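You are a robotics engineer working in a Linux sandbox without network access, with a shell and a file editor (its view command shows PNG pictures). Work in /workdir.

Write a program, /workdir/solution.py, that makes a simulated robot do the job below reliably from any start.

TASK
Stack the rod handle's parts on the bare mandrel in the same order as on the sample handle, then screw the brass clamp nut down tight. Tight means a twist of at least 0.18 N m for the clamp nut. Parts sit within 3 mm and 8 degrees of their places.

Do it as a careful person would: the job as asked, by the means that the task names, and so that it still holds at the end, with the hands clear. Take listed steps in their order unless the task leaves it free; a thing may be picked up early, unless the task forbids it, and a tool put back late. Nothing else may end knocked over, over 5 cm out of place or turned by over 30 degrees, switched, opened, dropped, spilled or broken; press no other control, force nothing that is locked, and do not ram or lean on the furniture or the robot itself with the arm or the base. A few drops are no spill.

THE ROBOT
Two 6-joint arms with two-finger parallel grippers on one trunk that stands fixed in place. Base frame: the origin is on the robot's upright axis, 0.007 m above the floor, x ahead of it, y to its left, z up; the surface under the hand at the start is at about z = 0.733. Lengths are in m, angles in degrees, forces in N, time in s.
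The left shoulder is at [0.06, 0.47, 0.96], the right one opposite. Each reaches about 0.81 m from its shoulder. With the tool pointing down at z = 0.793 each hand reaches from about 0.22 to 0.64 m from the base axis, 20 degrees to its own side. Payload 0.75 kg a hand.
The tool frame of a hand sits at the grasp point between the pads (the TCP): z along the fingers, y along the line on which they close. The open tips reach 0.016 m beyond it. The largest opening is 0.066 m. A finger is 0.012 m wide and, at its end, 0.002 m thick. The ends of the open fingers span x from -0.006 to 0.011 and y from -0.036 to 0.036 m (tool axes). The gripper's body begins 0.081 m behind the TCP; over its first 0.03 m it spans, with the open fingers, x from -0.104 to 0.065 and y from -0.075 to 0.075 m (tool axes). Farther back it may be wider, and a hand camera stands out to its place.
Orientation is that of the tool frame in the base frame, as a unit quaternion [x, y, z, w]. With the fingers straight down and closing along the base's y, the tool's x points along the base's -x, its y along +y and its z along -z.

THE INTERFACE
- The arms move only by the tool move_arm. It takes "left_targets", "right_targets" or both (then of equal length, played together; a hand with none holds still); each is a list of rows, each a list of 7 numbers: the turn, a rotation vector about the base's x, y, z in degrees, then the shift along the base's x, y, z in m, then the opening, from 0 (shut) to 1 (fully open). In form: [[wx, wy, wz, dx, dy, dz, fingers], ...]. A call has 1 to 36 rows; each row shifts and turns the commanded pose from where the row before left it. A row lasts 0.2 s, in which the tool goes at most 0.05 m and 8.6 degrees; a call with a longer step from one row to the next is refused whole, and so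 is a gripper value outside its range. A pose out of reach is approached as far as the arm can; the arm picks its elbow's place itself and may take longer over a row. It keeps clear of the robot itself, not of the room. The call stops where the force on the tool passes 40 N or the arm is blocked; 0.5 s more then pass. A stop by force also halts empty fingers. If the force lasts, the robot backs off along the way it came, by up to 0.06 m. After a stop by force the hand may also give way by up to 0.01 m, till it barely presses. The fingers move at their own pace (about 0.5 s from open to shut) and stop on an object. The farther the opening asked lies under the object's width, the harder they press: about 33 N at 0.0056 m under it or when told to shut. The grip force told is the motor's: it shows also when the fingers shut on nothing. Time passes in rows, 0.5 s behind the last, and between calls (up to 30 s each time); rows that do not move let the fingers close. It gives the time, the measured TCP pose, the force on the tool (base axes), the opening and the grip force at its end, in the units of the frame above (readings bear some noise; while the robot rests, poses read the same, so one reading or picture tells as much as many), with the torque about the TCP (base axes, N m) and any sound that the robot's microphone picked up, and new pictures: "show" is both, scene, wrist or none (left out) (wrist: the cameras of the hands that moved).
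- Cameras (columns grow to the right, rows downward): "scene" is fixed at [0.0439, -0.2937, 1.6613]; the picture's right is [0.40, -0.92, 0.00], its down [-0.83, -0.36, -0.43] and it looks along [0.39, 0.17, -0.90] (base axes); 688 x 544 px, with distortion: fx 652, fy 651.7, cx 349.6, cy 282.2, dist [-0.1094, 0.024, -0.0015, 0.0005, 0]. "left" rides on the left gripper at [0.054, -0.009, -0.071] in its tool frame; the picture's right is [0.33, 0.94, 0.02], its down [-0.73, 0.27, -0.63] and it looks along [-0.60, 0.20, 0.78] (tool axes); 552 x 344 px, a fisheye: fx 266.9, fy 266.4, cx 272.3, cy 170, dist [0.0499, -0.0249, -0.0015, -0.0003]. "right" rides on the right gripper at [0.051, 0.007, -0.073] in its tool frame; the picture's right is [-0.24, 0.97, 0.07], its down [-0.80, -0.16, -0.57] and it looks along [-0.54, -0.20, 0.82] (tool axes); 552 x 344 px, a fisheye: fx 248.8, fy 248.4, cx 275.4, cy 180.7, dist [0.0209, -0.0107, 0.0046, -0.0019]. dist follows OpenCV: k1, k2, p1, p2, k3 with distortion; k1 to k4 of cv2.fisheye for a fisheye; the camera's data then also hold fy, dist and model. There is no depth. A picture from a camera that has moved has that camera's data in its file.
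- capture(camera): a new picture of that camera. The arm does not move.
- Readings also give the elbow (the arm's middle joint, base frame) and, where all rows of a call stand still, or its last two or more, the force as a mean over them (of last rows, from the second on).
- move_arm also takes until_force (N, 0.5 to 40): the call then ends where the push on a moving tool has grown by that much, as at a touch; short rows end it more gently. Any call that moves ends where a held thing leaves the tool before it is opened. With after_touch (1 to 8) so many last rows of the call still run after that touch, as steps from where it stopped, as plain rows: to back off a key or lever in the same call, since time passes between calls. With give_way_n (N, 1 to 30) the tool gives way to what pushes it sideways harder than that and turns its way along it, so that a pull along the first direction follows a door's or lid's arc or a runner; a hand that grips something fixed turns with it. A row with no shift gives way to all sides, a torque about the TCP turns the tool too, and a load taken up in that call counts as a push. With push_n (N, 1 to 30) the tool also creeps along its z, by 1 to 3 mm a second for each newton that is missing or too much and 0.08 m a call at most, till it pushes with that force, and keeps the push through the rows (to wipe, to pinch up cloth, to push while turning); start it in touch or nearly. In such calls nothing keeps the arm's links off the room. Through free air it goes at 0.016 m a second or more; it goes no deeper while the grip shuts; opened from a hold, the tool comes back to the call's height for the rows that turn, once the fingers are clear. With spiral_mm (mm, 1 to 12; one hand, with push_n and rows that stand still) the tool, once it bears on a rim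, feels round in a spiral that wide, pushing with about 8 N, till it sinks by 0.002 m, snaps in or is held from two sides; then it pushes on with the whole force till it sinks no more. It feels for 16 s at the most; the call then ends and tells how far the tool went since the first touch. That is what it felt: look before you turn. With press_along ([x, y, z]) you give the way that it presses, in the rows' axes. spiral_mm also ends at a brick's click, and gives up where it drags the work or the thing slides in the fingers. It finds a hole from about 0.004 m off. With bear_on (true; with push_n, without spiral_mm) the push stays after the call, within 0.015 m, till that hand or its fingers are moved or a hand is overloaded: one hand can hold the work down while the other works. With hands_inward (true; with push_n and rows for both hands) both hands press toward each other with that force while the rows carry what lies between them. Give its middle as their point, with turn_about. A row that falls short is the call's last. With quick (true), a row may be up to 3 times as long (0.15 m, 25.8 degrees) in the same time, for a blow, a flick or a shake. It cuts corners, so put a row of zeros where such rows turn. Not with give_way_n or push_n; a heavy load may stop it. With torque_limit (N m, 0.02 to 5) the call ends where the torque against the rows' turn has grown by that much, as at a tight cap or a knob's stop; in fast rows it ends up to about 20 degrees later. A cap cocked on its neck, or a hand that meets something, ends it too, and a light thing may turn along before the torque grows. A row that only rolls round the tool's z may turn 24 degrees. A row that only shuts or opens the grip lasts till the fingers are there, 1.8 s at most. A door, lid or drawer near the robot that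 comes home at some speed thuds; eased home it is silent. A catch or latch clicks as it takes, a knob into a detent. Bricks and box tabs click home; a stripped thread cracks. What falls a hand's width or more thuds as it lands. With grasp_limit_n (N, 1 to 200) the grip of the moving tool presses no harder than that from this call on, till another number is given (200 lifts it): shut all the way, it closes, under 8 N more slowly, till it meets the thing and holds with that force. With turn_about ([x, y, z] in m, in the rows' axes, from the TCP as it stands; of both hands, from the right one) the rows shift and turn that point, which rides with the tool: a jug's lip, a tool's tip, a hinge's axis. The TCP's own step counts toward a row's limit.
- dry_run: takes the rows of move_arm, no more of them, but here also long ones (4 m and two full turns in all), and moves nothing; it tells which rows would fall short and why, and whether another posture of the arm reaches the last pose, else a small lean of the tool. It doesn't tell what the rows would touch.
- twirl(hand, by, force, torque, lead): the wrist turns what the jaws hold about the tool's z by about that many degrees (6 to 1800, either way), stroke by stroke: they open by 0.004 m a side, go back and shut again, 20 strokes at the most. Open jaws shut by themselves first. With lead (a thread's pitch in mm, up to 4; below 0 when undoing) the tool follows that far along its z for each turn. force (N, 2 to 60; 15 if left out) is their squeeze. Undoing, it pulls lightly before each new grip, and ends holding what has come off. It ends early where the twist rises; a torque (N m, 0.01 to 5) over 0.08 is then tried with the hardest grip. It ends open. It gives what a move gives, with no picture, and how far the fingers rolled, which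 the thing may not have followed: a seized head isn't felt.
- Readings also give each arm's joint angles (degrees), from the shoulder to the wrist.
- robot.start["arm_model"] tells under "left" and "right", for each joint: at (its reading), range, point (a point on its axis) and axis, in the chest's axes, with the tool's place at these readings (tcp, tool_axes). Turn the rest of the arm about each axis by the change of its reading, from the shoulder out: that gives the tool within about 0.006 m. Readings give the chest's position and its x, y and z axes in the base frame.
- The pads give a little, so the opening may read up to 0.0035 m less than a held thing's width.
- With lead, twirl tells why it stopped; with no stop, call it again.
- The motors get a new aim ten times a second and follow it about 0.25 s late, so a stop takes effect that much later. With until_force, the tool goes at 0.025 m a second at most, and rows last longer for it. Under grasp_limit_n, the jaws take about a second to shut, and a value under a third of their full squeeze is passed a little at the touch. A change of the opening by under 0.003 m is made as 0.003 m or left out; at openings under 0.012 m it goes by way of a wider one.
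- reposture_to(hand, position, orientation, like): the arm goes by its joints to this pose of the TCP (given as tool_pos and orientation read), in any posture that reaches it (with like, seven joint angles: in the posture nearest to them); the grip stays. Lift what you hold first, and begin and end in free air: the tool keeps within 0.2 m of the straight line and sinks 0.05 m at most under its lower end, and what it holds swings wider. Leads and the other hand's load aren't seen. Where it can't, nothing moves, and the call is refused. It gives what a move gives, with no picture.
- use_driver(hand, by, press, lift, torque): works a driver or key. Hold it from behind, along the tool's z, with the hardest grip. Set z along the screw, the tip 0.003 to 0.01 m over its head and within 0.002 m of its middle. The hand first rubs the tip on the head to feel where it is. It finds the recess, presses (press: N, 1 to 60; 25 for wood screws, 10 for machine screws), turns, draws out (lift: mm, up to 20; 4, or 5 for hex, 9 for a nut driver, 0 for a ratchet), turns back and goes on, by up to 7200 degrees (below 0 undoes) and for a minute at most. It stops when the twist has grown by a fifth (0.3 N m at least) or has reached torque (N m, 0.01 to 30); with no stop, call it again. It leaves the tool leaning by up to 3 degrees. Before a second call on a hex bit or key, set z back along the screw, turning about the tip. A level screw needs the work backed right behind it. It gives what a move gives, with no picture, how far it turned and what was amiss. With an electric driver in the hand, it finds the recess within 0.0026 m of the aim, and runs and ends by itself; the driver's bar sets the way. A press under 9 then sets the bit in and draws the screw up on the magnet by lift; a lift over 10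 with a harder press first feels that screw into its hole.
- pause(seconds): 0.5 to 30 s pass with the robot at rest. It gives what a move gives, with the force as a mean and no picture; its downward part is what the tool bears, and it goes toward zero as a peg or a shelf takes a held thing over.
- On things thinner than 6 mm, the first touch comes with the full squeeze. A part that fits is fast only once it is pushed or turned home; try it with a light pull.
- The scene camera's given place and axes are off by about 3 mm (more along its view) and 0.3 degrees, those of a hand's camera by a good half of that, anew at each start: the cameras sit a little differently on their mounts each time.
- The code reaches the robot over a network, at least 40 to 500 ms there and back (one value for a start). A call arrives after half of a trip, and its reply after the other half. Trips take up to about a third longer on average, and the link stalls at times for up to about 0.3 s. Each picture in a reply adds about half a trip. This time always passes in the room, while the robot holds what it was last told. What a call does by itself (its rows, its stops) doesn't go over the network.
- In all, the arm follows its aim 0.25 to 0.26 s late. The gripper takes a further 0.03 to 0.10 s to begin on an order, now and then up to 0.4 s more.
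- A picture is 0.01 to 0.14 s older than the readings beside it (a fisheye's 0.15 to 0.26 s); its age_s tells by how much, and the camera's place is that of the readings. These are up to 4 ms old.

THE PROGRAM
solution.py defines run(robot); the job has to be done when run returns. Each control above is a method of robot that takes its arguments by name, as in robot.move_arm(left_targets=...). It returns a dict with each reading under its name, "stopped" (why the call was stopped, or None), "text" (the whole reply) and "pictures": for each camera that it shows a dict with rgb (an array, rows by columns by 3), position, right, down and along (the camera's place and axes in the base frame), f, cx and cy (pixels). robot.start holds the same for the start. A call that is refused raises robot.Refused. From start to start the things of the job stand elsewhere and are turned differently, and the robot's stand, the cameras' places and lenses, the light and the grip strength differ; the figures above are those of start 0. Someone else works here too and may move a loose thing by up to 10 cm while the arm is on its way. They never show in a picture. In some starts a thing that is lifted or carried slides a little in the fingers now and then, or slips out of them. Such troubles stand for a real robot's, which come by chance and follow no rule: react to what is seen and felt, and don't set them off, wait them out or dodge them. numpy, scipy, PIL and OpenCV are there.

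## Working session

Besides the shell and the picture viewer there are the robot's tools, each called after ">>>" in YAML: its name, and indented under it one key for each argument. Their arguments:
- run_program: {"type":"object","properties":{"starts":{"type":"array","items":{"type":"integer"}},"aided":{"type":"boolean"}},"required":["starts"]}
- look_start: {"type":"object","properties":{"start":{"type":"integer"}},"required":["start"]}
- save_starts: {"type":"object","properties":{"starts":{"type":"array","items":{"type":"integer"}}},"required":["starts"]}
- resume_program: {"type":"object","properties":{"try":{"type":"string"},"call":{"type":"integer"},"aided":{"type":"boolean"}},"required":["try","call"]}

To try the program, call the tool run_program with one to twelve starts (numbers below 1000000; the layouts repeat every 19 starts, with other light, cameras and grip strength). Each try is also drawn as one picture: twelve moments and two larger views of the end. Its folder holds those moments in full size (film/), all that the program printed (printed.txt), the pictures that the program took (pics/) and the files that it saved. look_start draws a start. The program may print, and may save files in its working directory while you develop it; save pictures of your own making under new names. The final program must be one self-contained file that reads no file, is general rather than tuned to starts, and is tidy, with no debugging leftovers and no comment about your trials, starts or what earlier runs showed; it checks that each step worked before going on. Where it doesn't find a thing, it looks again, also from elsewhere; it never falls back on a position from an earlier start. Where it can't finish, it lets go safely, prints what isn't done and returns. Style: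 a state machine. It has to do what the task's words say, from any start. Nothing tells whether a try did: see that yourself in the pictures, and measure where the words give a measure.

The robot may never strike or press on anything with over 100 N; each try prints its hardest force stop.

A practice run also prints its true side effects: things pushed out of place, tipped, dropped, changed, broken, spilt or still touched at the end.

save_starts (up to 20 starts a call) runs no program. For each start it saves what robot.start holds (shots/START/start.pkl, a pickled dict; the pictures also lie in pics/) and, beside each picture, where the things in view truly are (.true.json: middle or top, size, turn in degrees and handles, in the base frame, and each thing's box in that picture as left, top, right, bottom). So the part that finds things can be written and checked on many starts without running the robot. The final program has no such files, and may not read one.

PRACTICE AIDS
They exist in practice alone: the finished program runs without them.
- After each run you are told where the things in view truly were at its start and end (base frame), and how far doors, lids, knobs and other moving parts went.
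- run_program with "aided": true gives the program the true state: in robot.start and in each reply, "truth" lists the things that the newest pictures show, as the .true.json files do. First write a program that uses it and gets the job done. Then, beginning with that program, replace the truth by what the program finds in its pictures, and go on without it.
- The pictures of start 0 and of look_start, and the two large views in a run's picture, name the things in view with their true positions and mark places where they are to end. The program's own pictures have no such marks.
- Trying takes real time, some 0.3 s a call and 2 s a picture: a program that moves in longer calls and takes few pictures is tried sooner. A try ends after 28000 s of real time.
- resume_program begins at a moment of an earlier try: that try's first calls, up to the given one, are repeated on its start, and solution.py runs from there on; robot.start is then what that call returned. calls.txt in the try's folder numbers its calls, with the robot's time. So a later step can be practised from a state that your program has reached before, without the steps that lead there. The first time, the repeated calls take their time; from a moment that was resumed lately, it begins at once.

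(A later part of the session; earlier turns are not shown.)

```bash
cd /workdir && cat src/28_arm.py src/30_room.py
```

```text
# ---------------------------------------------------------------- arms
# A hand's position is that of the point midway between its fingertips.

SHOULDER = {"left": np.array([0.06, 0.47, 0.96]), "right": np.array([0.06, -0.47, 0.96])}
UPPER_ARM, FOREARM, HAND, ELBOW_SET = 0.30585, 0.3, 0.2157, np.radians(11.23)
TOOL_IN_WRIST = np.array([[0, 0, 1.0], [0, 1, 0], [-1, 0, 0]])
JOINT_PLAY = np.radians([0.28, 2.4, 0.8, 0.25, 0.4, 0.4])  # command travel that friction swallows
REACH = 0.596  # of the wrist from the shoulder, with the elbow still bent a little
WRIST_BEND = np.radians(123)
FINGERTIP = 0.016  # beyond the TCP
WIDEST = 0.066


def forward(side, q):
    """Hand position and tool axes for joint angles."""
    swing = rot(2, q[..., 0])
    upper = swing @ rot(1, q[..., 1] + ELBOW_SET)
    fore = swing @ rot(1, q[..., 1] + q[..., 2] - np.pi / 2)
    hand = fore @ rot(0, q[..., 3]) @ rot(1, q[..., 4]) @ rot(0, q[..., 5])
    pos = SHOULDER[side] + UPPER_ARM * upper[..., 2] + FOREARM * fore[..., 0] + HAND * hand[..., 0]
    return pos, hand @ TOOL_IN_WRIST


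def inverse(side, pos, axes):
    """Elbow-up joint angles for hand poses."""
    wrist = pos - HAND * axes[..., 2] - SHOULDER[side]
    swing = np.arctan2(wrist[..., 1], wrist[..., 0])
    cos_bend = ((wrist**2).sum(-1) - UPPER_ARM**2 - FOREARM**2) / (2 * UPPER_ARM * FOREARM)
    bend = np.arccos(np.clip(cos_bend, -1, 1))
    lean = np.arctan2(np.hypot(wrist[..., 0], wrist[..., 1]), wrist[..., 2])
    lean = lean - np.arctan2(FOREARM * np.sin(bend), UPPER_ARM + FOREARM * np.cos(bend))
    fore = rot(2, swing) @ rot(1, lean + bend - np.pi / 2)
    m = np.swapaxes(fore, -1, -2) @ axes @ TOOL_IN_WRIST.T
    return np.stack([swing, lean - ELBOW_SET, bend + ELBOW_SET,
                     np.arctan2(m[..., 1, 0], -m[..., 2, 0]),
                     np.arccos(np.clip(m[..., 0, 0], -1, 1)),
                     np.arctan2(m[..., 0, 1], m[..., 0, 2])], -1)


def stretch(side, pos, axes):
    """The wrist's distance from the shoulder."""
    return np.linalg.norm(pos - HAND * axes[..., 2] - SHOULDER[side], axis=-1)


def within_reach(side, pos, axes):
    """The tool axes, leaned outwards as far as it takes for the arm to reach `pos` and the wrist to bend."""
    out = pos - SHOULDER[side]
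    far, pivot = np.linalg.norm(out), unit(np.cross(axes[:, 2], out))
    allowed = np.arccos(np.clip((far**2 + HAND**2 - REACH**2) / (2 * far * HAND), -1, 1))
    axes = turn(pivot * max(np.arccos(axes[:, 2] @ out / far) - allowed, 0)) @ axes
    while inverse(side, pos, axes)[4] > WRIST_BEND:
        axes = turn(pivot * 0.005) @ axes
    return axes


def swung(side, pos, axes, rise):
    """A pose raised by turning the shoulder alone, which needs no more reach."""
    q = inverse(side, pos, axes)
    q[1] -= rise / apart(pos, SHOULDER[side])
    return forward(side, q)


def bearing(side, pos):
    return np.degrees(np.arctan2(*(pos - SHOULDER[side])[1::-1]))


class Setback(Exception):
    """A step did not work."""


class Halted(Setback):
    """The robot ended a move early."""


class Arm:
    """One arm: follows its commanded pose and allows for the friction in its joints."""

    def __init__(self, robot, side):
        self.robot, self.side = robot, side
        self.read(robot.start)
        self.aim, self.aim_axes = self.pos + FINGERTIP * (DOWN - self.axes)[:, 2], DOWN
        self.eye = (robot.start["pictures"][side]["position"] - self.pos) @ self.axes
        self.way = np.zeros(2)  # heading and tilt
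        self.level = np.eye(3)  # turns directions as they are read into true ones
        self.middle = 0.0  # the tool y at which the camera sees the jaws meet
        self.opening = WIDEST
        self.slack = np.zeros(6)

    @property
    def holding(self):
        return self.opening == 0 and self.width > 0.004

    def read(self, reply):
        side = self.side
        self.reply = reply
        self.axes = Rotation.from_quat(reply[f"{side}_orientation"]).as_matrix()
        self.pos = np.array(reply[f"{side}_tool_pos"]) + FINGERTIP * self.axes[:, 2]
        self.width = reply[f"{side}_grip_width"]
        self.push = reply.get(f"{side}_mean force", reply[f"{side}_force"])[2]
        self.twist = -self.axes[:, 2] @ reply[f"{side}_moment"]
        mirror = np.array([-1, 1, 1, -1, 1, -1]) if side == "left" else 1
        self.q = np.radians(np.delete(reply[f"{side}_joint angles"], 2)) * mirror

    def view(self):
        return View(self.reply["pictures"][self.side]).swing(self.level, self.pos)

    def relevel(self, view, upright, *points):
        """Learn that what `view` shows as `upright` is plumb. Corrects the view and returns the corrected points."""
        rotation = swing_onto(upright, UP)
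        self.level = rotation @ self.level
        view.swing(rotation, self.pos)
        return [self.pos + rotation @ (point - self.pos) for point in points]

    def posed(self, pos, way):
        """The axes to command at `pos` for a true heading and tilt."""
        return within_reach(self.side, pos, self.level.T @ attitude(*way))

    def trace(self, poses):
        """The commanded poses, one for each row, that lead through `poses`."""
        pos, axes, out = self.aim, self.aim_axes, []
        for goal, goal_axes, step in poses:
            spin = rotvec(goal_axes @ axes.T)
            n = int(max(1, np.ceil(np.linalg.norm(goal - pos) / step), np.ceil(np.degrees(np.linalg.norm(spin)) / 8)))
            out += [(pos + (goal - pos) * k / n, turn(spin * k / n) @ axes) for k in range(1, n + 1)]
            pos, axes = goal, goal_axes
        return out

    def foresee(self, rows):
        """Where the hand will come to rest after these rows, and the slack left in each joint."""
        aims = inverse(self.side, np.array([self.aim] + [r[0] for r in rows]),
                       np.array([self.aim_axes] + [r[1] for r in rows]))
        slack = self.slack
        for change in np.diff(aims, axis=0):
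            slack = np.clip(slack + change, -JOINT_PLAY / 2, JOINT_PLAY / 2)
        q = self.q + aims[-1] - aims[0] - (slack - self.slack)
        return self.pos + forward(self.side, q)[0] - forward(self.side, self.q)[0], slack

    def play(self, rows, look=False, rest=2, **options):
        """Send rows to the robot, followed by `rest` rows in which the arm settles."""
        self.slack = self.foresee(rows)[1]
        rows = rows + [rows[-1]] * rest
        while rows:
            batch, rows = rows[:36], rows[36:]
            targets = [np.r_[np.degrees(rotvec(axes @ last_axes.T)), pos - last - FINGERTIP * (axes - last_axes)[:, 2], self.opening / WIDEST].tolist()
                       for (last, last_axes), (pos, axes) in zip([(self.aim, self.aim_axes), *batch], batch)]
            shown = {"show": "wrist"} if look and not rows else {}
            self.read(self.robot.move_arm(**{f"{self.side}_targets": targets}, **shown, **options))
            self.aim, self.aim_axes = batch[-1]
            if self.reply["stopped"] or "out of reach" in self.reply["text"]:
                self.aim, self.aim_axes, self.slack = self.pos, self.axes, np.zeros(6)
                self.way = way_of(self.level @ self.axes, bearing(self.side, self.pos))
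                raise Halted(self.reply["stopped"] or "out of reach")

    def go(self, goal, axes=None, via=(), **options):
        """Move so that the reading, not merely the command, ends at `goal` and `axes`."""
        axes = self.aim_axes if axes is None else axes @ self.axes.T @ self.aim_axes
        via = [(self.aim + point - self.pos, axes, 0.025) for point in via]
        aim = self.aim + goal - self.pos
        for _ in range(16):
            rows = self.trace([*via, (aim, axes, 0.02)])
            miss = goal - self.foresee(rows)[0]
            if np.linalg.norm(miss) < 3e-5:
                break
            aim = aim + np.clip(0.8 * miss, -0.004, 0.004)
        self.play(rows, **options)

    def travel(self, goal, way, ceiling, then=(), **options):
        """Rise to `ceiling`, cross over while turning to `way`, and come down on `goal`."""
        start, end = at_height(self.aim, max(ceiling, self.aim[2])), at_height(goal, max(ceiling, goal[2]))
        corners = [np.append(self.aim, self.way), np.append(start, self.way), np.append(end, way), np.append(goal, way)]
        poses = []
        for a, b in zip(corners, corners[1:]):
            count = int(np.ceil(max(np.linalg.norm((b - a)[:3]) / 0.04, np.linalg.norm((b - a)[3:]) / 7)))
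            poses += [(p[:3], self.posed(p[:3], p[3:]), 0.045) for p in np.linspace(a, b, count + 1)[1:]]
        self.way = np.array(way, float)
        self.play(self.trace([*poses, *then] or [(self.aim, self.aim_axes, 1)]), **options)

    def lift(self, height, **options):
        """Rise straight up. The shoulder takes up its play first, or the wrist would sweep the fingers sideways."""
        play = (self.slack[1] + JOINT_PLAY[1] / 2) * apart(self.aim, SHOULDER[self.side])
        pos, axes = swung(self.side, self.aim, self.aim_axes, play)
        steps = [pos + z * UP for z in np.linspace(0, height, 4)]
        self.play(self.trace([(p, within_reach(self.side, p, axes), 0.03) for p in steps]), **options)

    def press(self, level, strain=0.03, step=0.002):
        """Feel the way straight down to `level`. Returns whether something stopped the hand."""
        lowest, free, lost = self.pos[2], min(self.push, 5), 0.0
        while self.pos[2] > level:
            self.play([swung(self.side, self.aim, self.aim_axes, -step) if lost else (self.aim - step * UP, self.aim_axes)], rest=1)
            lost = lost + step if self.pos[2] > lowest - 0.001 else 0.0
            if lost >= strain or self.push > max(free, 3) + (4 if lost else 8):
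                return True
            if not lost:
                lowest, free = self.pos[2], min(self.push, free + 1)
        return False

    def shrug(self, rise, **options):
        self.play([swung(self.side, self.aim, self.aim_axes, rise)], **options)

    def sink(self, level, strain=0.03):
        """Like `press`, but ease off from what stops the hand, and take a picture."""
        stopped = self.press(level, strain)
        self.shrug(0.007 * stopped, look=True)
        return stopped

    def roll(self, to, step=20, **options):
        """Turn the last joint alone, to `to` degrees."""
        angle = to - np.degrees(inverse(self.side, self.aim, self.aim_axes)[5])
        steps = np.linspace(0, np.radians(angle), int(abs(angle) // step) + 2)[1:]
        self.play([(self.aim, self.aim_axes @ rot(2, part)) for part in steps], **options)

    def stay(self, **options):
        self.play([(self.aim, self.aim_axes)], **options)

    def grip(self, opening, **options):
        self.opening = float(opening)
        self.stay(**options)


# ---------------------------------------------------------------- free space

SHELF_FRONT, SHELF_TOP = 0.178, 0.836  # the robot's own shelf, which overhangs the table
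BENCH, BENCH_REACH = np.array([0.39, 0.0, 0.0]), (0.3, 0.5)
CELL, LAYER = 0.004, 0.015


def hand_balls(opening):
    """Spheres (x, y, z, radius) in the tool frame that cover the hand; the first six are its fingertips."""
    half = opening * 500
    finger = [(0, 1, 10, 6), (1, 3, -2, 8), (2, 7, -18, 12), (2, 14, -38, 18), (0, 20, -62, 24)]
    balls = [(x, side * (half + y), z, r) for x, y, z, r in finger for side in (-1, 1)]
    balls += [(x, y, -92, 20) for x in (-12, 12) for y in (-58, -30, 30, 58)]
    balls += [(0, 0, -105, 34), (0, 0, -140, 36), (0, 0, -190, 42), (52, 0, -84, 17), (-93, 0, -118, 33), (-50, 0, -125, 26)]
    return np.array(balls) / 1000 - [0, 0, FINGERTIP, 0]


def comfortable(side, pos, axes):
    q = np.degrees(inverse(side, pos, axes))
    near = np.linalg.norm(pos - HAND * axes[..., 2] - SHOULDER[side], axis=-1) < REACH - 0.014
    return near & (q[..., 1] < 66) & (abs(q[..., 3]) < 75) & (q[..., 4] > 20) & (q[..., 4] < 122) & (abs(q[..., 5]) < 160)


class Room:
    """What stands in the hand's way: known upright cylinders, and whatever else hides the table."""

    def __init__(self, view, table, posts):
        self.table = table
        self.posts = np.array(posts)  # x, y, radius, top
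        self.cells = grid(BENCH + table * UP, BENCH_REACH, CELL)
        bare = view.bare.copy()
        self.elbow_room = distance_transform_edt(view.pick(bare, view.project(self.cells)) > 0, CELL)
        for x, y, radius, top in self.posts:
            view.cover(bare, np.array([x, y, table]), radius + 0.009, top - table)
        columns = self.cells[:, :, None] + np.arange(7)[:, None] * LAYER * UP
        solid = np.logical_and.accumulate(view.pick(bare, view.project(columns)) == 0, axis=2)
        self.clutter = distance_transform_edt(~np.pad(solid, ((0, 0), (0, 0), (0, 6))), (CELL, CELL, LAYER))

    def safety(self, side, pos, axes, opening, target):
        """For tool poses: the gap to the known things other than `target`, and the gap to the clutter."""
        balls = hand_balls(opening)
        centres = pos[..., None, :] + balls[:, :3] @ np.swapaxes(axes, -1, -2)
        q = inverse(side, pos, axes)
        forearm = (rot(2, q[..., 0]) @ rot(1, q[..., 1] + q[..., 2] - np.pi / 2))[..., None, :, 0]
        wrist = (pos - HAND * axes[..., 2])[..., None, :]
        centres = np.concatenate([centres, wrist - forearm * np.arange(0.04, 0.25, 0.04)[:, None]], -2)
        radii = np.concatenate([balls[:, 3], np.full(6, 0.036)])
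        posts = self.posts[(apart(self.posts, target) > 0.018) | (self.posts[:, 3] > self.table + 0.1)]
        beside = np.concatenate([apart(centres[..., None, :], posts) - posts[:, 2], centres[..., :1] - SHELF_FRONT], -1)
        over = centres[..., 2:] - np.append(posts[:, 3], SHELF_TOP)
        gap = np.hypot(np.maximum(beside, 0), np.maximum(over, 0)) + np.minimum(np.maximum(beside, over), 0)
        gap = gap.min(-1) - radii
        gap[..., :6] *= 2  # the fingertips are guided more closely than the rest
        index = np.round((centres - self.cells[0, 0]) / (CELL, CELL, LAYER)).astype(int)
        index = np.clip(index, 0, np.array(self.clutter.shape) - 1)
        return gap.min(-1), (self.clutter[tuple(np.moveaxis(index, -1, 0))] - radii).min(-1)

    def grasp(self, side, foot, opening, tilts, short=0.0):
        """The best way for this hand to bring its fingertips to `foot`, or `short` of it: (merit, gap, heading, tilt)."""
        ways = [(bearing(side, foot) + swing, tilt) for swing in range(-150, 151, 10) for tilt in tilts]
        axes = np.array([attitude(*way) for way in ways])
        pos = foot - short * rot(2, np.radians(ways)[:, 0])[..., 0]
        gap, loose = self.safety(side, pos, axes, opening, foot)
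        swing, tilt = (np.array(ways) - [bearing(side, foot), 0]).T
        merit = np.minimum(gap, 0.03) + 0.4 * (np.clip(loose, -0.02, 0.03) - 0.03) - 2e-5 * abs(swing) - 1.5e-4 * abs(tilt - tilts[0])
        merit[~comfortable(side, pos, axes)] = -1
        best = merit.argmax()
        return merit[best], gap[best], *ways[best]

    def free_spot(self, giver, taker, opening, giver_tilt, taker_tilt):
        """A roomy place on the table that suits both hands, and the giving hand's way there."""
        spots, room = self.cells[::5, ::5].reshape(-1, 3), self.elbow_room[::5, ::5].ravel()
        options = []
        for spot, free in zip(spots[room > 0.025], room[room > 0.025]):
            if max(apart(spot, SHOULDER[giver]), apart(spot, SHOULDER[taker])) < 0.7:
                merit, _, *way = self.grasp(giver, spot, opening, [giver_tilt])
                merit = min(merit, self.grasp(taker, spot, opening, [taker_tilt])[0], 0.02)
                options.append((merit + 0.5 * min(free, 0.05) - 0.01 * apart(spot, SHOULDER[taker]) - 0.05 * max(abs(spot[1]) - 0.15, 0), spot, way))
        return max(options, key=lambda option: option[0])[1:]
```

```bash
cd /workdir && sed -n 1,300p src/40_job.py
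```

```text
# ---------------------------------------------------------------- the job

PARK = {"left": np.array([0.24, 0.54, 1.06]), "right": np.array([0.24, -0.54, 1.06])}
READY, HOVER = 0.012, 0.05  # heights over the mandrel's tip: to feel down from, and to look from
NUDGES = np.array([(0, 0, 0), (0, 0, 0), (1, 0, 0), (-1, 0, 0), (0, 1, 0), (0, -1, 0), (2, 0, 0), (-2, 0, 0)]) * 0.0012
ROOM_TO_GRIP = 0.016
LOOKOUTS = (0.3, 0.0), (0.3, -0.2), (0.48, -0.15), (0.3, 0.2), (0.48, 0.15), (0.4, 0.38), (0.4, -0.38)
SAMPLE_VIEWS = (0.19, 0.095, 25), (0.17, 0.085, 29), (0.18, 0.075, 25), (0.16, 0.1, 32)  # height, distance, tilt
TIGHT = 0.18  # N m
PATIENCE = 14  # setbacks


def crossing(origins, points):
    """The point nearest to the lines from `origins` through `points`."""
    across = np.array([np.eye(3) - np.outer(d, d) for d in unit(np.array(points) - origins)])
    return np.linalg.solve(across.sum(0), np.einsum("nij,nj->i", across, origins))


class Job:
    """A state machine: each state is a method that returns the next state."""

    def __init__(self, robot):
        self.robot = robot
        self.arms = {side: Arm(robot, side) for side in SHOULDER}
        self.table, self.scale = 0.738, 0.955
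        self.order, self.stacked = [], []
        self.sightings, self.misses = [], []  # (score, kind, foot) of parts seen; places where the wanted one was not
        self.things, self.unseen = [], Counter()  # (kind, foot) as decided from the sightings; the kinds left over
        self.hand, self.setbacks, self.tight = self.arms["left"], 0, False
        self.sample = self.stand = self.tip = None
        self.sole = None  # how far below the fingertips a held part's underside seems to be

    @property
    def ceiling(self):
        return self.table + 0.33

    def size(self, kind):
        z, r = outline(kind, self.scale)
        return z[-1], r.max()

    def park(self, arm):
        if np.linalg.norm(arm.aim - PARK[arm.side]) > 0.03:
            arm.travel(PARK[arm.side], (0, 0), self.ceiling, rest=0)

    def take_turn(self, arm, opening=WIDEST):
        """Make this arm the one at work, with the other out of its way."""
        if arm is not self.hand:
            self.park(self.hand)
        self.hand, arm.opening = arm, opening

    def look(self, arm, around):
        """The hand camera's newest picture, its colours balanced on the table near `around`."""
        view = arm.view()
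        view.balance(grid(at_height(around, self.table), 0.08, 0.004))
        return view, Edges(view, self.scale)

    # ------------------------------------------------------------ looking over the table

    def stack_height(self, parts):
        return STACK_BASE * self.scale + sum(self.size(kind)[0] for kind in parts)

    def fixtures(self):
        """The stand and the sample as upright cylinders: (foot, radius, height)."""
        cylinders = [(self.stand, 0.05, 0.021), (self.stand, 0.016, self.stack_height(self.stacked)), (self.stand, 0.007, 0.245),
                     (self.sample, 0.046, 0.021), (self.sample, 0.02, 0.245)]
        return [cylinder for cylinder in cylinders if cylinder[0] is not None]

    def unbarred(self, kind, feet):
        """Those of `feet` where this kind of thing has not been looked for in vain."""
        for missed, foot in self.misses:
            feet = feet[apart(feet, foot) >= 0.04 * (missed == kind)]
        return feet

    def spot_stand(self, view, feet):
        edges, options = Edges(view, self.scale), []
        for score, foot in view.search("stand", self.unbarred("stand", feet[::2, ::2]), self.scale, 0.15):
            foot, _, agree = edges.fit("stand", foot, UP, lean=1e-3, spreads=(4, 3, 2, 2, 1, 1))
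            options.append((score + agree - abs(foot[2] - self.table) / 0.2, agree, foot))
        merit, agree, foot = max(options, key=first, default=(0, 0, None))
        if merit > 0.5:
            self.stand = view.sighted(foot, self.table)
            if view is self.scene and not self.order and agree > 0.6:
                self.scale *= (view.pos[2] - self.table) / (view.pos[2] - foot[2])

    def spot_sample(self, view, feet, least=0.45):
        for _, self.sample in view.search("sample", self.unbarred("sample", feet[::2, ::2]), self.scale, least):
            return True
        return False

    def spot_parts(self, view, feet, kinds):
        """Sightings (score, kind, foot) in a view, merged with the earlier ones whose place is not shown empty."""
        taken = np.zeros_like(view.bare)
        for cylinder in self.fixtures():
            view.cover(taken, *cylinder)

        def within(mask, kind, foot):
            return view.pick(mask, view.project(foot + outline(kind, self.scale)[0][[0, -1]].mean() * UP)) > 0

        found = [(score, kind, foot) for kind in kinds for score, foot in view.search(kind, feet, self.scale, 0.15)
                 if kind == "bottle" or not within(taken, kind, foot)]
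        earlier = [(0.97 * score, kind, foot) for score, kind, foot in self.sightings
                   if kind in kinds and not (view is self.scene and within(view.bare, kind, foot))]
        pool, merged = found + earlier if view is self.scene else earlier + found, []
        for _, kind, foot in pool:
            same = [other for other in pool if other[1] == kind and apart(other[2], foot) < 0.02]
            if same[0][2] is foot:
                merged.append((max(map(first, same)), kind, foot))
        return merged

    def take_stock(self, view, feet):
        """Note what a view shows among `feet`, and decide anew which thing stands where."""
        if view is self.scene or self.stand is None:
            self.spot_stand(view, feet)
        if view is self.scene or self.sample is None:
            self.spot_sample(view, feet)
        self.unseen = Counter(STOCK + [NUT, "bottle"]) - Counter(self.stacked)
        self.sightings, self.things = self.spot_parts(view, feet, self.unseen), []
        missed = {kind for kind, _ in self.misses}
        for score, kind, foot in sorted(self.sightings, key=lambda sighting: -sighting[0] * (1 + (sighting[1] in missed))):
            barred = [f for _, f in self.things] + [f for k, f in self.misses if k == kind]
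            if self.unseen[kind] and score > 0.25 and all(apart(foot, f) > 0.02 for f in barred):
                self.unseen[kind] -= 1
                self.things.append((kind, foot))
        cylinders = self.fixtures() + [(foot, *((0.036, 0.215) if kind == "bottle" else self.size(kind)[::-1])) for kind, foot in self.things]
        self.room = Room(self.scene, self.table, [(*foot[:2], radius, self.table + height) for foot, radius, height in cylinders])

    def places(self, kind):
        things = self.things + [("stand", self.stand), ("sample", self.sample)]
        return [foot for seen, foot in things if seen == kind and foot is not None]

    def survey(self):
        """Move both arms aside and look the table over."""
        for arm in self.arms.values():
            self.park(arm)
        self.scene = View(self.robot.capture(camera="scene")["pictures"]["scene"])
        self.scene.balance(grid(BENCH + self.table * UP, (0.15, 0.25), 0.01))
        self.take_stock(self.scene, grid(BENCH + self.table * UP, BENCH_REACH, 0.002))
        for self.kind in ("stand", "sample"):
            if not self.places(self.kind):
                return self.search
        if self.tip is None or apart(self.tip, self.stand) > 0.04:
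            return self.inspect_mandrel
        if not self.order:
            return self.read_sample
        return self.reach_nut if NUT in self.stacked else self.choose

    def register(self, view):
        """Shift a hand camera's view so that it agrees with the known places of things."""
        errors = [known - foot for kind, known in self.things if kind in LOOSE
                  for _, foot in view.search(kind, grid(known, 0.046, 0.002), self.scale, 0.5)[:1]]
        view.pos = view.pos + np.median(errors or [0], 0)
        return view

    def search(self):
        """Look for the wanted thing with the hand cameras."""
        for x, y in LOOKOUTS:
            arm, spot = self.arms["left" if y > 0 else "right"], np.array([x, y, self.table])
            self.take_turn(arm)
            arm.travel(at_height(spot, self.ceiling), (bearing(arm.side, spot), 0), self.ceiling, look=True)
            self.take_stock(self.register(self.look(arm, spot)[0]), grid(spot, 0.2, 0.002))
            note("search", x, y)
            if self.places(self.kind):
                return self.choose if self.kind in LOOSE else self.survey
        self.misses = []
        raise Setback(f"the {self.kind} is not in sight")

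    def read_sample(self):
        """Look at the sample handle from the side, till two views agree on the order of its parts."""
        readings = []
        for height, short, tilt in SAMPLE_VIEWS:
            level = self.sample + height * UP
            merit, _, *way, arm = max(((*self.room.grasp(arm.side, level, WIDEST, [tilt], short), arm) for arm in self.arms.values()), key=first)
            self.take_turn(arm)
            arm.travel(level - rot(2, np.radians(way[0])) @ [short, 0, 0], way, self.ceiling, look=True)
            view = self.look(arm, self.sample)[0]
            if not self.spot_sample(view, grid(self.sample, 0.05, 0.002), 0.3):
                continue
            score, order = read_handle(view, self.sample, self.scale)
            note("sample", self.sample * 1000, round(merit, 3), round(score, 2), order == ORDER[:-1] or order)
            if score > 0.4:
                if order in readings:
                    self.order, self.misses = order + [NUT], []
                    return self.survey
                readings.append(order)
        if not readings:
            self.misses.append(("sample", self.sample))
            self.sample = None
        raise Setback("the sample is hard to read")

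    # ------------------------------------------------------------ the mandrel

    def posture(self, arm, tip):
        """The most upright way in which this hand can work on the tip with its elbow well bent."""
        ways = [(bearing(arm.side, tip), tilt) for tilt in range(45)]
        return next((way for way in ways if stretch(arm.side, tip + READY * UP, arm.level.T @ attitude(*way)) < 0.585), ways[-1])

    def hover(self, contact, axes, height=HOVER):
        """Swing the working hand down to `height` over the pose of contact, and take a picture."""
        arm = self.worker
        low = contact + 0.02 * UP
        high, there = (swung(arm.side, p, within_reach(arm.side, p, axes), rise)
                       for p, rise in ((low + 0.008 * UP, height + 0.02), (low, height - 0.02)))
        poses = [(*high, 0.03), (*there, 0.025)]
        if apart(arm.pos, contact) < 0.03:
            arm.play(arm.trace([(*swung(arm.side, arm.aim, arm.aim_axes, 0.06), 0.015), *poses]), look=True)
        else:
            arm.travel(high[0], self.way, self.ceiling, poses, look=True)

    def find_foot(self, view, edges, near, reach=0.05):
        """Where the stand's foot is in a hand camera's view, or None."""
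        for _, foot in view.search("stand", grid(at_height(near, self.table), reach, 0.003), self.scale, 0.15)[:1]:
            foot, _, agree = edges.fit("stand", foot, UP, lean=0.01)
            if agree > 0.35:
                return foot
        return None

    @staticmethod
    def fit_tip(edges, near, reach, kind="tip"):
        """The tip's place, within `reach` of `near` and at its height."""
        _, tip = edges.slide(kind, near, UP, grid(np.zeros(3), reach, 0.0003))
        return edges.fit(kind, tip, UP, lean=1e-4, rise=1e-5, spreads=(1, 1, 0.8))[0]

    def inspect_mandrel(self):
        """Find the tip and the true vertical by looking at the mandrel from three places."""
        tip = self.stand + MANDREL * self.scale * UP
        arm = self.worker = min(self.arms.values(), key=lambda a: apart(SHOULDER[a.side], tip))
        self.take_turn(arm)
        self.tip, self.way = None, self.posture(arm, tip)
        self.hover(tip, arm.level.T @ attitude(*self.way))
        leans, votes, looks = grid(np.zeros(3), 0.028, 0.0005), 0, []
        for swing in (0, -3, 6):
            if swing:
                spin = rot(2, np.radians(swing))
                arm.play(arm.trace([(SHOULDER[arm.side] + spin @ (arm.aim - SHOULDER[arm.side]), spin @ arm.aim_axes, 0.025)]), look=True)
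            view, edges = self.look(arm, tip)
            foot = self.find_foot(view, edges, tip)
            if foot is None:
                self.misses.append(("stand", self.stand))
                self.stand = None
                raise Setback("the stand is not where it was")
            score = edges.score("rod", foot + MANDREL * self.scale * UP, UP, leans.reshape(-1, 3))
            votes = votes + cv2.dilate(score.reshape(leans.shape[:2]), np.ones((7, 7)))
            looks.append((arm.pos, edges, foot))
        hands, eyes, feet = np.array([(hand, edges.view.pos, foot) for hand, edges, foot in looks]).swapaxes(0, 1)
        rod = MANDREL * self.scale * UP + leans.reshape(-1, 3)[cv2.blur(votes, (3, 3)).argmax()]
        tips = np.array([self.fit_tip(edges, foot + rod, 0.003, "rod") for _, edges, foot in looks])
        seen, level = np.array([eyes, tips, feet]) - hands, np.eye(3)
        for _ in range(3):
            eyes, tips, feet = hands + seen @ level.T
            self.tip = crossing(eyes, tips)
            self.table = self.tip[2] - MANDREL * self.scale
            feet = eyes + (feet - eyes) * (self.table - eyes[:, 2:]) / (feet - eyes)[:, 2:]
            level = swing_onto(unit(self.tip - feet.mean(0)), UP) @ level
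        self.plumb = arm.level = level @ arm.level
        self.way = self.posture(arm, self.tip)
        note("tip", self.tip * 1000, "scale", round(self.scale, 3), "table", round(self.table, 4), np.degrees(rotvec(arm.level)), np.round(self.way), (tips - self.tip).ravel() * 1000)
        return self.rehearse

    def rehearse(self):
        """Go down to the tip with empty fingers, to learn how far the hand strays from its readings on that way."""
        arm, axes = self.worker, self.plumb.T @ attitude(*self.way)
        self.hover(self.tip, axes)
        view, edges = self.look(arm, self.tip)
        foot = self.find_foot(view, edges, self.tip)
        if foot is None:
            self.tip = None
            raise Setback("the stand is not where it was")
        self.tip = self.fit_tip(edges, self.tip, 0.004, "rod")
        self.rod = self.fit_tip(edges, self.tip, 0.0006) - view.sighted(foot, self.table)
        arm.go(self.tip + READY * UP, axes)
        arm.go(self.tip + 0.002 * UP, look=True)
        self.stray = self.fit_tip(Edges(arm.view(), self.scale), self.tip, 0.0018, "rod") - self.tip
        self.sole = None
        note("rehearse", self.tip * 1000, "rod", self.rod * 1000, "stray", self.stray * 1000)
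        return self.survey

    # ------------------------------------------------------------ picking a part

    def choose(self):
        """Decide which part comes next, which hand takes it and how."""
        self.kind = self.order[len(self.stacked)]
        opening, options = 2 * self.size(self.kind)[1] + ROOM_TO_GRIP, []
        for foot in self.places(self.kind):
            merit, *rest = self.room.grasp(self.worker.side, foot, opening, [self.way[1]])
            options.append((merit + (1 if merit > 0.008 else 0.003), *rest, self.worker, foot))
            options += [(*self.room.grasp(arm.side, foot, opening, [0, 10, 20, 30]), arm, foot) for arm in self.arms.values()]
        if not options:
            return self.search
        merit, gap, *self.grasp_way, self.hand, self.target = max(options, key=first)
        self.chosen = self.target
        note(self.kind, self.hand.side, self.target[:2] * 1000, np.round(self.grasp_way), round(merit % 1, 3), round(gap, 3))
        if merit < -0.5:
            raise Setback(f"the {self.kind} is out of reach")
        return self.approach

    def grasp_point(self, arm, foot):
        """Where the fingertips go so that the fingers lie across the part's middle."""
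        across = min(self.size(self.kind)[0] / 2, 0.02) * np.tan(np.radians(arm.way[1]))
```

```bash
cd /workdir && sed -n 301,600p src/40_job.py; cat src/50_run.py; cat dev.py exp.py; cat ed.py
```

```text
        return foot + rot(2, np.radians(arm.way[0])) @ [across, -arm.middle, 0]

    def missed(self):
        self.misses.append((self.kind, self.chosen))
        return Setback(f"the {self.kind} is not where it was")

    def identify(self, arm, near, reach):
        """Look for the wanted part on the table near `near`. Returns the view, the part's foot and its axis."""
        view, edges = self.look(arm, near)
        found = view.search(self.kind, grid(near, reach, 0.002), self.scale, 0.1)
        for _, foot in sorted(found, key=lambda f: apart(f[1], near) - 0.05 * f[0]) + [(0, near)]:
            foot, axis, agree = edges.follow(self.kind, foot, UP, 0.008)
            like = view.likeness(self.kind, foot[None], self.scale)[0]
            note("   part", (foot - arm.pos) * 1000, "dz", round((foot[2] - self.table) * 1000), np.degrees(axis[:2]), round(agree, 2), round(like, 2),
                 {k[:4]: round(float(view.likeness(k, foot[None] + (self.size(self.kind)[0] - self.size(k)[0]) * UP, self.scale)[0]), 2) for k in LOOSE if k != self.kind and view.likeness(k, foot[None] + (self.size(self.kind)[0] - self.size(k)[0]) * UP, self.scale)[0] > 0.15})
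            if agree > 0.4 and agree + like > 0.75 and abs(foot[2] - self.table) < 0.025:
                return view, foot, axis
        raise self.missed()

    def approach(self):
        """Come down over the part in steps, looking at it from each."""
        arm, (height, radius) = self.hand, self.size(self.kind)
        self.take_turn(arm, 2 * radius + ROOM_TO_GRIP)
        arm.travel(self.target + 0.12 * np.cos(np.radians(self.grasp_way[1])) ** 2 * UP, self.grasp_way, self.ceiling, look=True)
        far = self.identify(arm, self.target, 0.03)
        before = arm.pos
        arm.go(self.grasp_point(arm, far[1]) + (height + 0.025) * UP, look=True)
        view, foot, axis = self.identify(arm, far[1], 0.012)
        moved = before - arm.pos
        upright = swing_onto(unit(moved), unit(moved + foot - far[0].sighted(far[1], foot[2]))) @ UP
        self.target, = arm.relevel(view, unit(upright * moved[2] + 4 * axis * height), foot)
        goal = self.grasp_point(arm, self.target) + 0.012 * UP
        arm.go(goal, arm.posed(goal, arm.way), via=[at_height(goal, arm.pos[2] - 0.008)])
        return self.grasp

    def grasp(self):
        """Set the open fingertips on the table on both sides of the part, and close them."""
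        arm, radius = self.hand, self.size(self.kind)[1]
        for attempt in range(3):
            if attempt:
                arm.lift(0.015, rest=0)
                arm.go(self.grasp_point(arm, self.target) + 0.006 * UP)
            touched = arm.sink(self.target[2] - 0.015)
            view, table = arm.view(), arm.pos[2] - 0.006 * np.sin(np.radians(arm.way[1]))
            foot, _, agree = Edges(view, self.scale).follow(self.kind, at_height(self.target, table), UP, 0.008)
            note("   touch", touched, round((table - self.target[2]) * 1000, 1), (foot - self.target) * 1000, round(agree, 2))
            if not touched or agree < 0.3 or abs(foot[2] - table) > 0.012:
                raise self.missed()
            self.target = view.sighted(foot, table)
            note("      off", (self.grasp_point(arm, self.target) - arm.pos) @ rot(2, np.radians(arm.way[0])) * 1000, round(arm.push, 1))
            if apart(self.grasp_point(arm, self.target), arm.pos) < 0.004:
                break
        arm.grip(0.0, look=True, grasp_limit_n=15 if self.kind == "butt ring" else 60)
        axes = arm.level @ arm.axes
        self.held = (foot - arm.pos) @ axes * [1, 0, 1] + [0, arm.middle, 0], UP @ axes
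        if not self.find_held(arm):
            arm.grip(2 * radius + ROOM_TO_GRIP)
            raise Setback(f"the {self.kind} was not caught")
        view, foot = arm.view(), arm.pos + axes @ self.held[0]
        self.seat = (view.sighted(foot, arm.pos[2]) - arm.pos) @ axes  # its foot, taken as level with the fingertips
        arm.middle = self.seat[1]
        self.sightings, self.misses = [s for s in self.sightings if apart(s[2], self.chosen) > 0.02], []
        arm.lift(0.075, rest=0)
        return self.thread if arm is self.worker and arm.way[1] == self.way[1] else self.put_down

    def find_held(self, arm):
        """Measure anew how the part sits between the fingers. Returns whether it is there."""
        if abs(arm.width + 0.002 - 2 * self.size(self.kind)[1]) > 0.005:
            note("   width", arm.width)
            return False
        axes, edges = arm.level @ arm.axes, Edges(arm.view(), self.scale)
        foot, axis, agree = edges.follow(self.kind, arm.pos + axes @ self.held[0], axes @ self.held[1], 0.004)
        self.held = (foot - arm.pos) @ axes, axis @ axes
        note("   held", self.held[0] * 1000, np.degrees(axis[:2]), round(agree, 2), arm.width)
        return agree > 0.3

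    def put_down(self):
        """Stand the held part on a free spot where the working hand can take it the way it needs to."""
        arm, (height, radius) = self.hand, self.size(self.kind)
        spot, way = self.room.free_spot(arm.side, self.worker.side, 2 * radius + ROOM_TO_GRIP, arm.way[1], self.way[1])
        note("   put down", spot[:2] * 1000, np.round(way))
        arm.travel(spot + 0.05 * UP, way, self.ceiling)
        arm.go(spot + 0.02 * UP)
        arm.sink(spot[2] - 0.02)
        arm.grip(2 * radius + ROOM_TO_GRIP)
        arm.lift(height + 0.02, rest=0)
        return self.survey

    # ------------------------------------------------------------ threading a part on

    def carrying_pose(self):
        """The reading at which the held part stands plumb on the tip."""
        arm, axes = self.worker, attitude(*self.way)
        axes = swing_onto(axes @ self.held[1], UP) @ axes
        sight = axes @ (self.seat - arm.eye)
        return self.tip + self.stray - axes @ self.seat + sight * self.drop / sight[2], self.plumb.T @ axes

    def follow_held(self):
        """Allow for the part's having slid in the fingers. Returns how far it has."""
        before = self.held[0]
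        if not self.find_held(self.worker):
            raise Setback(f"the {self.kind} has slipped")
        slid = self.held[0] - before
        if np.linalg.norm(np.cross(slid, unit(before - self.worker.eye))) < 0.0007:
            return 0.0
        self.seat = self.seat + slid
        note("   SLID", slid * 1000)
        return np.linalg.norm(slid)

    def follow_tip(self):
        """Allow for the stand's having moved. Returns the view."""
        view, edges = self.look(self.worker, self.tip)
        foot = self.find_foot(view, edges, self.tip)
        expected = self.tip if foot is None else view.sighted(foot, self.table) + self.rod
        tip = self.fit_tip(edges, expected, 0.0015)
        note("   tip", (tip - self.tip) * 1000, (tip - expected) * 1000, foot is None)
        self.tip = tip
        return view

    def thread(self):
        """Hold the part over the tip, and lower it until the rod is in its bore."""
        arm, (height, radius) = self.worker, self.size(self.kind)
        arm.level, self.drop = self.plumb, self.sole or 0.0
        ahead = rot(2, np.radians(self.way[0]))
        depth = 0.004 if self.kind == NUT else min(0.006 + height / 4, 0.014)
        nudges = ([[0, 0.005, 0]] if self.sole is None else []) + list(NUDGES)
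        for nudge in nudges:
            self.hover(*self.carrying_pose())
            self.follow_held()
            if (attitude(*self.way) @ self.held[1])[2] < np.cos(np.radians(9)):
                break
            self.follow_tip()
            contact, axes = self.carrying_pose()
            contact = contact + ahead @ nudge
            arm.go(contact + READY * UP, within_reach(arm.side, contact + READY * UP, axes))
            trail = [(arm.pos - contact) @ ahead * 1000]
            while self.sole is not None and arm.pos[2] > contact[2] + 0.004 and len(trail) < 7:
                arm.go(at_height(contact + 0.2 * (arm.pos - contact), arm.pos[2] - 0.003), rest=1)
                trail.append((arm.pos - contact) @ ahead * 1000)
            stopped = arm.sink(contact[2] - (0.014 if self.sole is None else depth), 0.009)
            sunk = contact[2] - arm.pos[2]
            note("   trail", *np.round(trail, 1))
            note("  ", "STOPPED" if stopped else "IN", (arm.pos - contact) @ ahead * 1000, "drop", round(self.drop * 1000, 1))
            if self.sole is None:
                self.sole = self.drop = -sunk
            elif not stopped:
                return self.release
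            else:
                self.drop -= sunk - np.clip(sunk, 0, 0.0005)
        return self.put_down

    def release(self):
        """Let go of the part, so that it slides down the rod, and see that it has."""
        arm = self.worker
        if self.follow_held() > 0.003:
            return self.thread
        if self.kind == NUT:
            arm.sink(arm.pos[2] - 0.008, 0.009)
        arm.grip(2 * self.size(self.kind)[1] + 0.012)
        self.hover(*self.carrying_pose())
        view = self.follow_tip()

        def on_top(parts):
            middle = self.tip + self.rod * (self.stack_height(parts) / self.rod[2] - 1)
            return view.share(OUTLINES[parts[-1] if parts else "stand"][-1][2], middle + circle(12) * 0.009)

        note("   top", round(on_top(self.stacked), 2), round(on_top(self.stacked + [self.kind]), 2))
        if on_top(self.stacked) > on_top(self.stacked + [self.kind]) + 1.3:
            raise Setback(f"the {self.kind} is not on the stack")
        self.stacked.append(self.kind)
        return self.survey

    # ------------------------------------------------------------ the nut

    def find_nut(self, reach=0.006):
        """Measure where the nut is. Returns how far it lies beside the hand's axis."""
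        arm = self.worker
        foot, _, agree = Edges(arm.view(), self.scale).follow(NUT, self.nut, UP, reach)
        note("   nut", (foot - self.tip) * 1000, (foot - arm.pos) * 1000, round(agree, 2))
        if agree < 0.4 or abs(foot[2] - self.nut[2]) > 0.015:
            raise Setback("the nut is not on the mandrel")
        self.nut, axis = foot, arm.level @ arm.axes[:, 2]
        rim = foot + outline(NUT, self.scale)[0].mean() * UP - arm.pos
        return rim - axis * rim[2] / axis[2]

    def reach_nut(self):
        """Bring the open fingers down on both sides of the nut."""
        arm, axes = self.worker, self.plumb.T @ attitude(*self.way)
        self.take_turn(arm, 0.05)
        arm.level = self.plumb
        self.hover(self.tip, axes)
        self.follow_tip()
        self.nut = self.tip - 0.008 * UP
        self.stacked.pop()
        self.find_nut()
        self.stacked.append(NUT)
        goal = self.tip + self.stray + 0.012 * attitude(*self.way)[:, 2]
        arm.go(goal + 0.024 * UP, axes)
        arm.go(goal, look=True)
        arm.go(arm.pos + self.find_nut(0.009))
        return self.run_down

    def centre(self):
        """Move the hand's axis onto the nut, as seen from two opposite sides. Returns the nut's height."""
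        arm, looks = self.worker, []
        arm.grip(2 * self.size(NUT)[1] + 0.012, rest=0)
        for angle in (90, -90):
            arm.roll(angle, look=True)
            looks.append(self.find_nut() + self.nut[2] * UP)
        seen = np.mean(looks, 0)
        arm.play([(arm.aim + 0.7 * at_height(seen, 0.0), arm.aim_axes)], rest=0)
        note("centre", (seen - self.tip[2] * UP) * 1000)
        return seen[2]

    def run_down(self):
        """Spin the nut down with a light grip, till it resists or sinks no farther."""
        arm, heights = self.worker, []
        while len(heights) < 5 or heights[-1] < heights[-5] - 0.0008:
            heights.append(self.centre())
            arm.grip(0.0, grasp_limit_n=7, rest=0)
            try:
                arm.roll(90, 9, torque_limit=0.07)
            except Halted as stop:
                note("   ", stop, round(np.degrees(arm.q[5])))
                if "torque" not in str(stop):
                    raise
                break
        return self.tighten

    def tighten(self):
        """Turn the nut on with a hard grip, in small steps, till the twist is well over what is asked."""
        arm, twists = self.worker, []
        height = self.centre()
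        idle = []
        for angle in range(-36, -20, 3):
            arm.roll(angle)
            idle.append(arm.twist)
        arm.grip(0.0, grasp_limit_n=60)
        arm.press(arm.pos[2] - 0.005)
        for angle in range(-18, 25, 3):
            arm.roll(angle)
            twists.append(arm.twist - np.mean(idle))
            if np.mean(twists[-3:]) > 1.4 * TIGHT:
                break
        arm.shrug(0.007)
        arm.grip(2 * self.size(NUT)[1] + 0.012)
        note("tighten", np.round(idle, 2).tolist(), np.round(twists, 2).tolist(), round((height - self.table - self.stack_height(STOCK)) * 1000, 1))
        if np.mean(twists[-3:]) < 1.15 * TIGHT:
            self.setbacks += 0.25
            return self.run_down if self.setbacks < PATIENCE else self.recover
        self.tight = True
        arm.roll(0)
        arm.lift(0.05, rest=0)
        return self.finish

    # ------------------------------------------------------------ setbacks and the end

    def recover(self):
        """Get the hand clear and empty; then begin again from a fresh look, unless too much has gone wrong."""
        arm = self.hand
        if NUT in self.stacked or not arm.holding:
            arm.grip(max(arm.opening, 0.04))
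        if arm.pos[2] < self.ceiling - 0.03:
            arm.lift(0.06, rest=0)
        if arm.holding:
            self.put_down()
        return self.survey if self.setbacks < PATIENCE and not self.tight else self.finish

    def finish(self):
        for arm in self.arms.values():
            self.park(arm)

    def report(self):
        missing = Counter(STOCK + [NUT]) - Counter(self.stacked)
        if missing:
            print("Not done: still to be put on the mandrel:", ", ".join(missing.elements()))
        print("Done: the handle is stacked and the nut is tight." if self.tight else "Not done: the nut is not tight.")


def run(robot):
    job = Job(robot)
    state = job.survey
    while state and job.setbacks < PATIENCE + 4:
        try:
            state = state()
        except (Setback, robot.Refused) as trouble:
            print("Setback:", trouble)
            job.setbacks += 1
            state = job.recover
    job.report()
import pickle, time
np.set_printoptions(precision=1,suppress=True,linewidth=200)
class Rec:
    def __init__(s,robot):
        s.r=robot; s.start=robot.start; s.Refused=robot.Refused; s.log=[('start',{},robot.start)]; s.last=robot.start
    def __getattr__(s,name):
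        def f(**k):
            o=getattr(s.r,name)(**k); s.log.append((name,k,o)); s.last=o; return o
        return f
    def save(s):
        out=[]
        for n,k,o in s.log:
            o=dict(o); o['pictures']={c:{**p,'rgb':cv2.imencode('.jpg',np.asarray(p['rgb']),[cv2.IMWRITE_JPEG_QUALITY,97,cv2.IMWRITE_JPEG_SAMPLING_FACTOR,cv2.IMWRITE_JPEG_SAMPLING_FACTOR_444])[1]} for c,p in o.get('pictures',{}).items()}; out.append((n,k,o))
        pickle.dump(out,open('log.pkl','wb'))
def thing(o,name,k=0):
    t=o['truth']; t=t['things'] if isinstance(t,dict) else t
    return [x for x in t if x['name']==name][k]
def st(o,n='butt ring'):
    t=thing(o,n); m=thing(o,'mandrel stand')
    return f"   part {t['centre']} yaw {t['yaw']} tilt {t['tilt']} {t['foot_top_z']} stand {m['centre']} {m['yaw']} {m['tilt']}"
def extra(o): return [l for l in o['text'].split('\n') if not l.startswith(('left','right_','right joints','chest','time_s'))]
def note(*a,loud=False):
    s=f"{len(R.log)-1} "+' '.join(map(str,a))
    with open('notes.txt','a') as f: f.write(s+'\n')
    if loud: import builtins; builtins.print(s)
ORDER=['butt ring','blue ring','long cork','burl ring','red ring','reel seat','blue ring','short cork','burl ring','winding check','clamp nut']
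plain_run=run; _init=Job.__init__
def init(j,r):
    global J; J=j; _init(j,r); j.setbacks=START_SETBACKS
Job.__init__=init; START_SETBACKS=6
_rec=Job.recover
def _print(*a):
    note(*[str(x)[:90] for x in a]); import builtins; builtins.print(len(R.log)-1,*[str(x)[:90] for x in a])
def run(robot):
    global R,print
    R=Rec(robot); print=_print
    try: plain_run(R)
    finally:
        R.save()
        if hasattr(J,'worker'): pickle.dump({k:v for k,v in vars(J).items() if k not in('robot','arms','room','worker','hand','scene')}|{'arm':{k:v for k,v in vars(J.worker).items() if k not in('robot','reply')}},open('job.pkl','wb'))
def sub(f,a,b):
    import glob; f,=glob.glob(f'src/*{f}*')
    s=open(f).read(); assert s.count(a)==1,(f,a,s.count(a)); open(f,'w').write(s.replace(a,b))
def put(f,name,text):
    """replace a whole def by name"""
    import glob,re; f,=glob.glob(f'src/*{f}*'); L=open(f).read().split('\n')
    i,=[k for k,l in enumerate(L) if re.match(rf' *def {name}\(',l)]; ind=len(L[i])-len(L[i].lstrip()); j=i+1
    while j<len(L) and (not L[j].strip() or len(L[j])-len(L[j].lstrip())>ind): j+=1
    while not L[j-1].strip(): j-=1
    L[i:j]=text.strip('\n').split('\n') if text.strip() else []
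    open(f,'w').write('\n'.join(L))
```

View /workdir/start0/pics/000_scene.png

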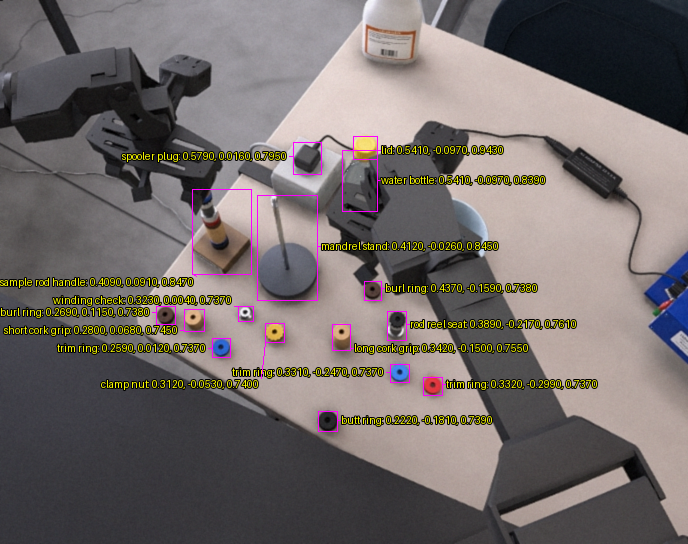

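```bash
cd /workdir && ls; cat logs.py lib.py state.py brief.py nutlog.py show.py nn.sh build.sh; ls runs | tail -30; df -h . | tail -1
```

```text
__pycache__
brief.py
build.sh
calls.py
cam.py
data.py
dev.py
dump.py
e.py
ed.py
exp.py
exp2.py
exp2a.py
exp3.py
explib.py
fitlib.py
head.py
kin.py
lib.py
logs.py
mont.py
nn.sh
nutlog.py
pics
runs
shots
show.py
solution.py
src
st.py
start0
state.py
t.py
t10.py
t11.py
t12.py
t13.py
t14.py
t15.py
t2.py
t3.py
t4.py
t5.py
t6.py
t7.py
t8.py
t9.py
tour.py
v
import pickle,glob
import cv2
def log(name):
    L=pickle.load(open(glob.glob(f'runs/{name}/log.pkl')[0],'rb'))
    for n,k,o in L:
        for p in o.get('pictures',{}).values():
            if p['rgb'].ndim<3: p['rgb']=cv2.imdecode(p['rgb'],1)
    return L
def pics(L,cams=('left','right')):
    return [(i,c,p,o) for i,(n,k,o) in enumerate(L) if i for c,p in o.get('pictures',{}).items() if c in cams]
def truth(o):
    t=o['truth']; return t['things'] if isinstance(t,dict) else t
import numpy as np
from scipy.spatial.transform import Rotation as _R
def tipof(o,c): return np.array(o[c+'_tool_pos'])+0.016*_R.from_quat(o[c+'_orientation']).as_matrix()[:,2]
def nearest(o,c): return min((t for t in truth(o) if 'size' in t),key=lambda t:np.linalg.norm((t['centre']-tipof(o,c))[:2]))
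import glob
exec(open('head.py').read()+''.join(open(f).read() for f in sorted(glob.glob('src/*.py'))))
np.set_printoptions(precision=3,suppress=True,linewidth=200)
import sys,base64
print("import base64\nSTATE=pickle.loads(base64.b64decode(%r))"%base64.b64encode(open(f'runs/{sys.argv[1]}/job.pkl','rb').read()))
print('''def restore(j):
    a=STATE.pop('arm'); vars(j).update(STATE); arm=j.worker=j.hand=j.arms[a['side']]; vars(arm).update(a)
    for o in j.arms.values():
        if o is not arm: o.aim=PARK[o.side]
    return arm
def patch(robot):
    for s in ('left','right'): robot.start['pictures'].setdefault(s,{'position':np.zeros(3),'rgb':np.zeros((8,8,3),np.uint8)})
''')
import sys,re
for n in sys.argv[1:]:
    print('==',n); line=''
    for l in open(f'runs/{n}/notes.txt'):
        i,t=l.rstrip().split(' ',1); t2=re.sub(r'\s+',' ',t).replace('[ ','[').strip()
        if not t.startswith(' '):
            if line: print(line)
            line=f'{i} {t2[:70]}'
        elif t2.startswith('off'): line+=' o'+t2[3:t2.index(']')+1].strip()
        elif t2.startswith(('STOPPED','IN')): line+=' '+t2[:2]+t2[t2.index('['):t2.index(']')+1]
        elif t2.startswith('put'): line+=' PUT'
        elif not t2.startswith(('part','touch','held','tip','trail')): line+=' '+t2[:50]
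    print(line)
import sys,pickle,numpy as np
from logs import *
np.set_printoptions(precision=0,suppress=True)
name,a,b=sys.argv[1],int(sys.argv[2]),int(sys.argv[3]); L=pickle.load(open(f'runs/{name}/log.pkl','rb')); w=0; last=None
for i in range(a,min(b,len(L))):
    n,k,o=L[i]; side='left' if 'left_targets' in k else 'right'
    if n!='move_arm': continue
    if k[side+'_targets'][-1][6]==0: w=o[side+'_grip_width']; fz=o.get(side+'_mean force',o[side+'_force'])[2]; continue
    if o.get('pictures') and w:
        T={t['name']:t for t in truth(o)}; N,M=T.get('clamp nut'),T.get('mandrel stand')
        if N and M: print(i,f"w{w*1000:.1f} Fz{fz:.0f} nut z{N['centre'][2]*1000:.0f} y{N['yaw']:.0f} t{N['tilt']:.0f} stand y{M['yaw']:.0f} t{M['tilt']:.0f}",np.array(M['centre'][:2])*1000,'hand',(tipof(o,side)-N['centre'])*1000); w=0
import sys
from logs import *; from mont import mont
# show.py scale cols run:i,j,k ...
ims=[];lab=[]
for a in sys.argv[3:]:
    n,ix=a.split(':'); L=pickle.load(open(f'runs/{n}/log.pkl','rb'))
    for i in map(int,ix.split(',')):
        while not L[i][2].get('pictures'): i-=1
        p=list(L[i][2]['pictures'].values())[0]; ims.append(cv2.imdecode(p['rgb'],1)[...,::-1]); lab.append(f'{n[4:]} {i}')
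mont(ims,int(sys.argv[2]),'v/a.png',float(sys.argv[1]),lab)
# usage: nn.sh run from to
awk -v a=$2 -v b=$3 '$1>=a&&$1<=b' runs/$1/notes.txt | grep -v -E "trail|Setback: the .* not where" | tr -s ' ' | sed "s/\[ /[/g; s/'//g; s/; the commanded.*//" | cut -c1-130
cat head.py src/*.py "$@" > solution.py && python -m py_compile solution.py && wc -l solution.py
019_start8
020_start0
020_start1
020_start8
021_start1
021_start10
021_start2
021_start4
022_start4
023_start4
024_start4
025_start4
026_start4
027_start0
027_start1
027_start10
027_start2
027_start3
027_start5
027_start6
027_start7
027_start8
027_start9
028_start1
028_start10
028_start2
028_start3
028_start5
028_start7
028_start9
/dev/vda        252G  2.8G   79G   4% /
```

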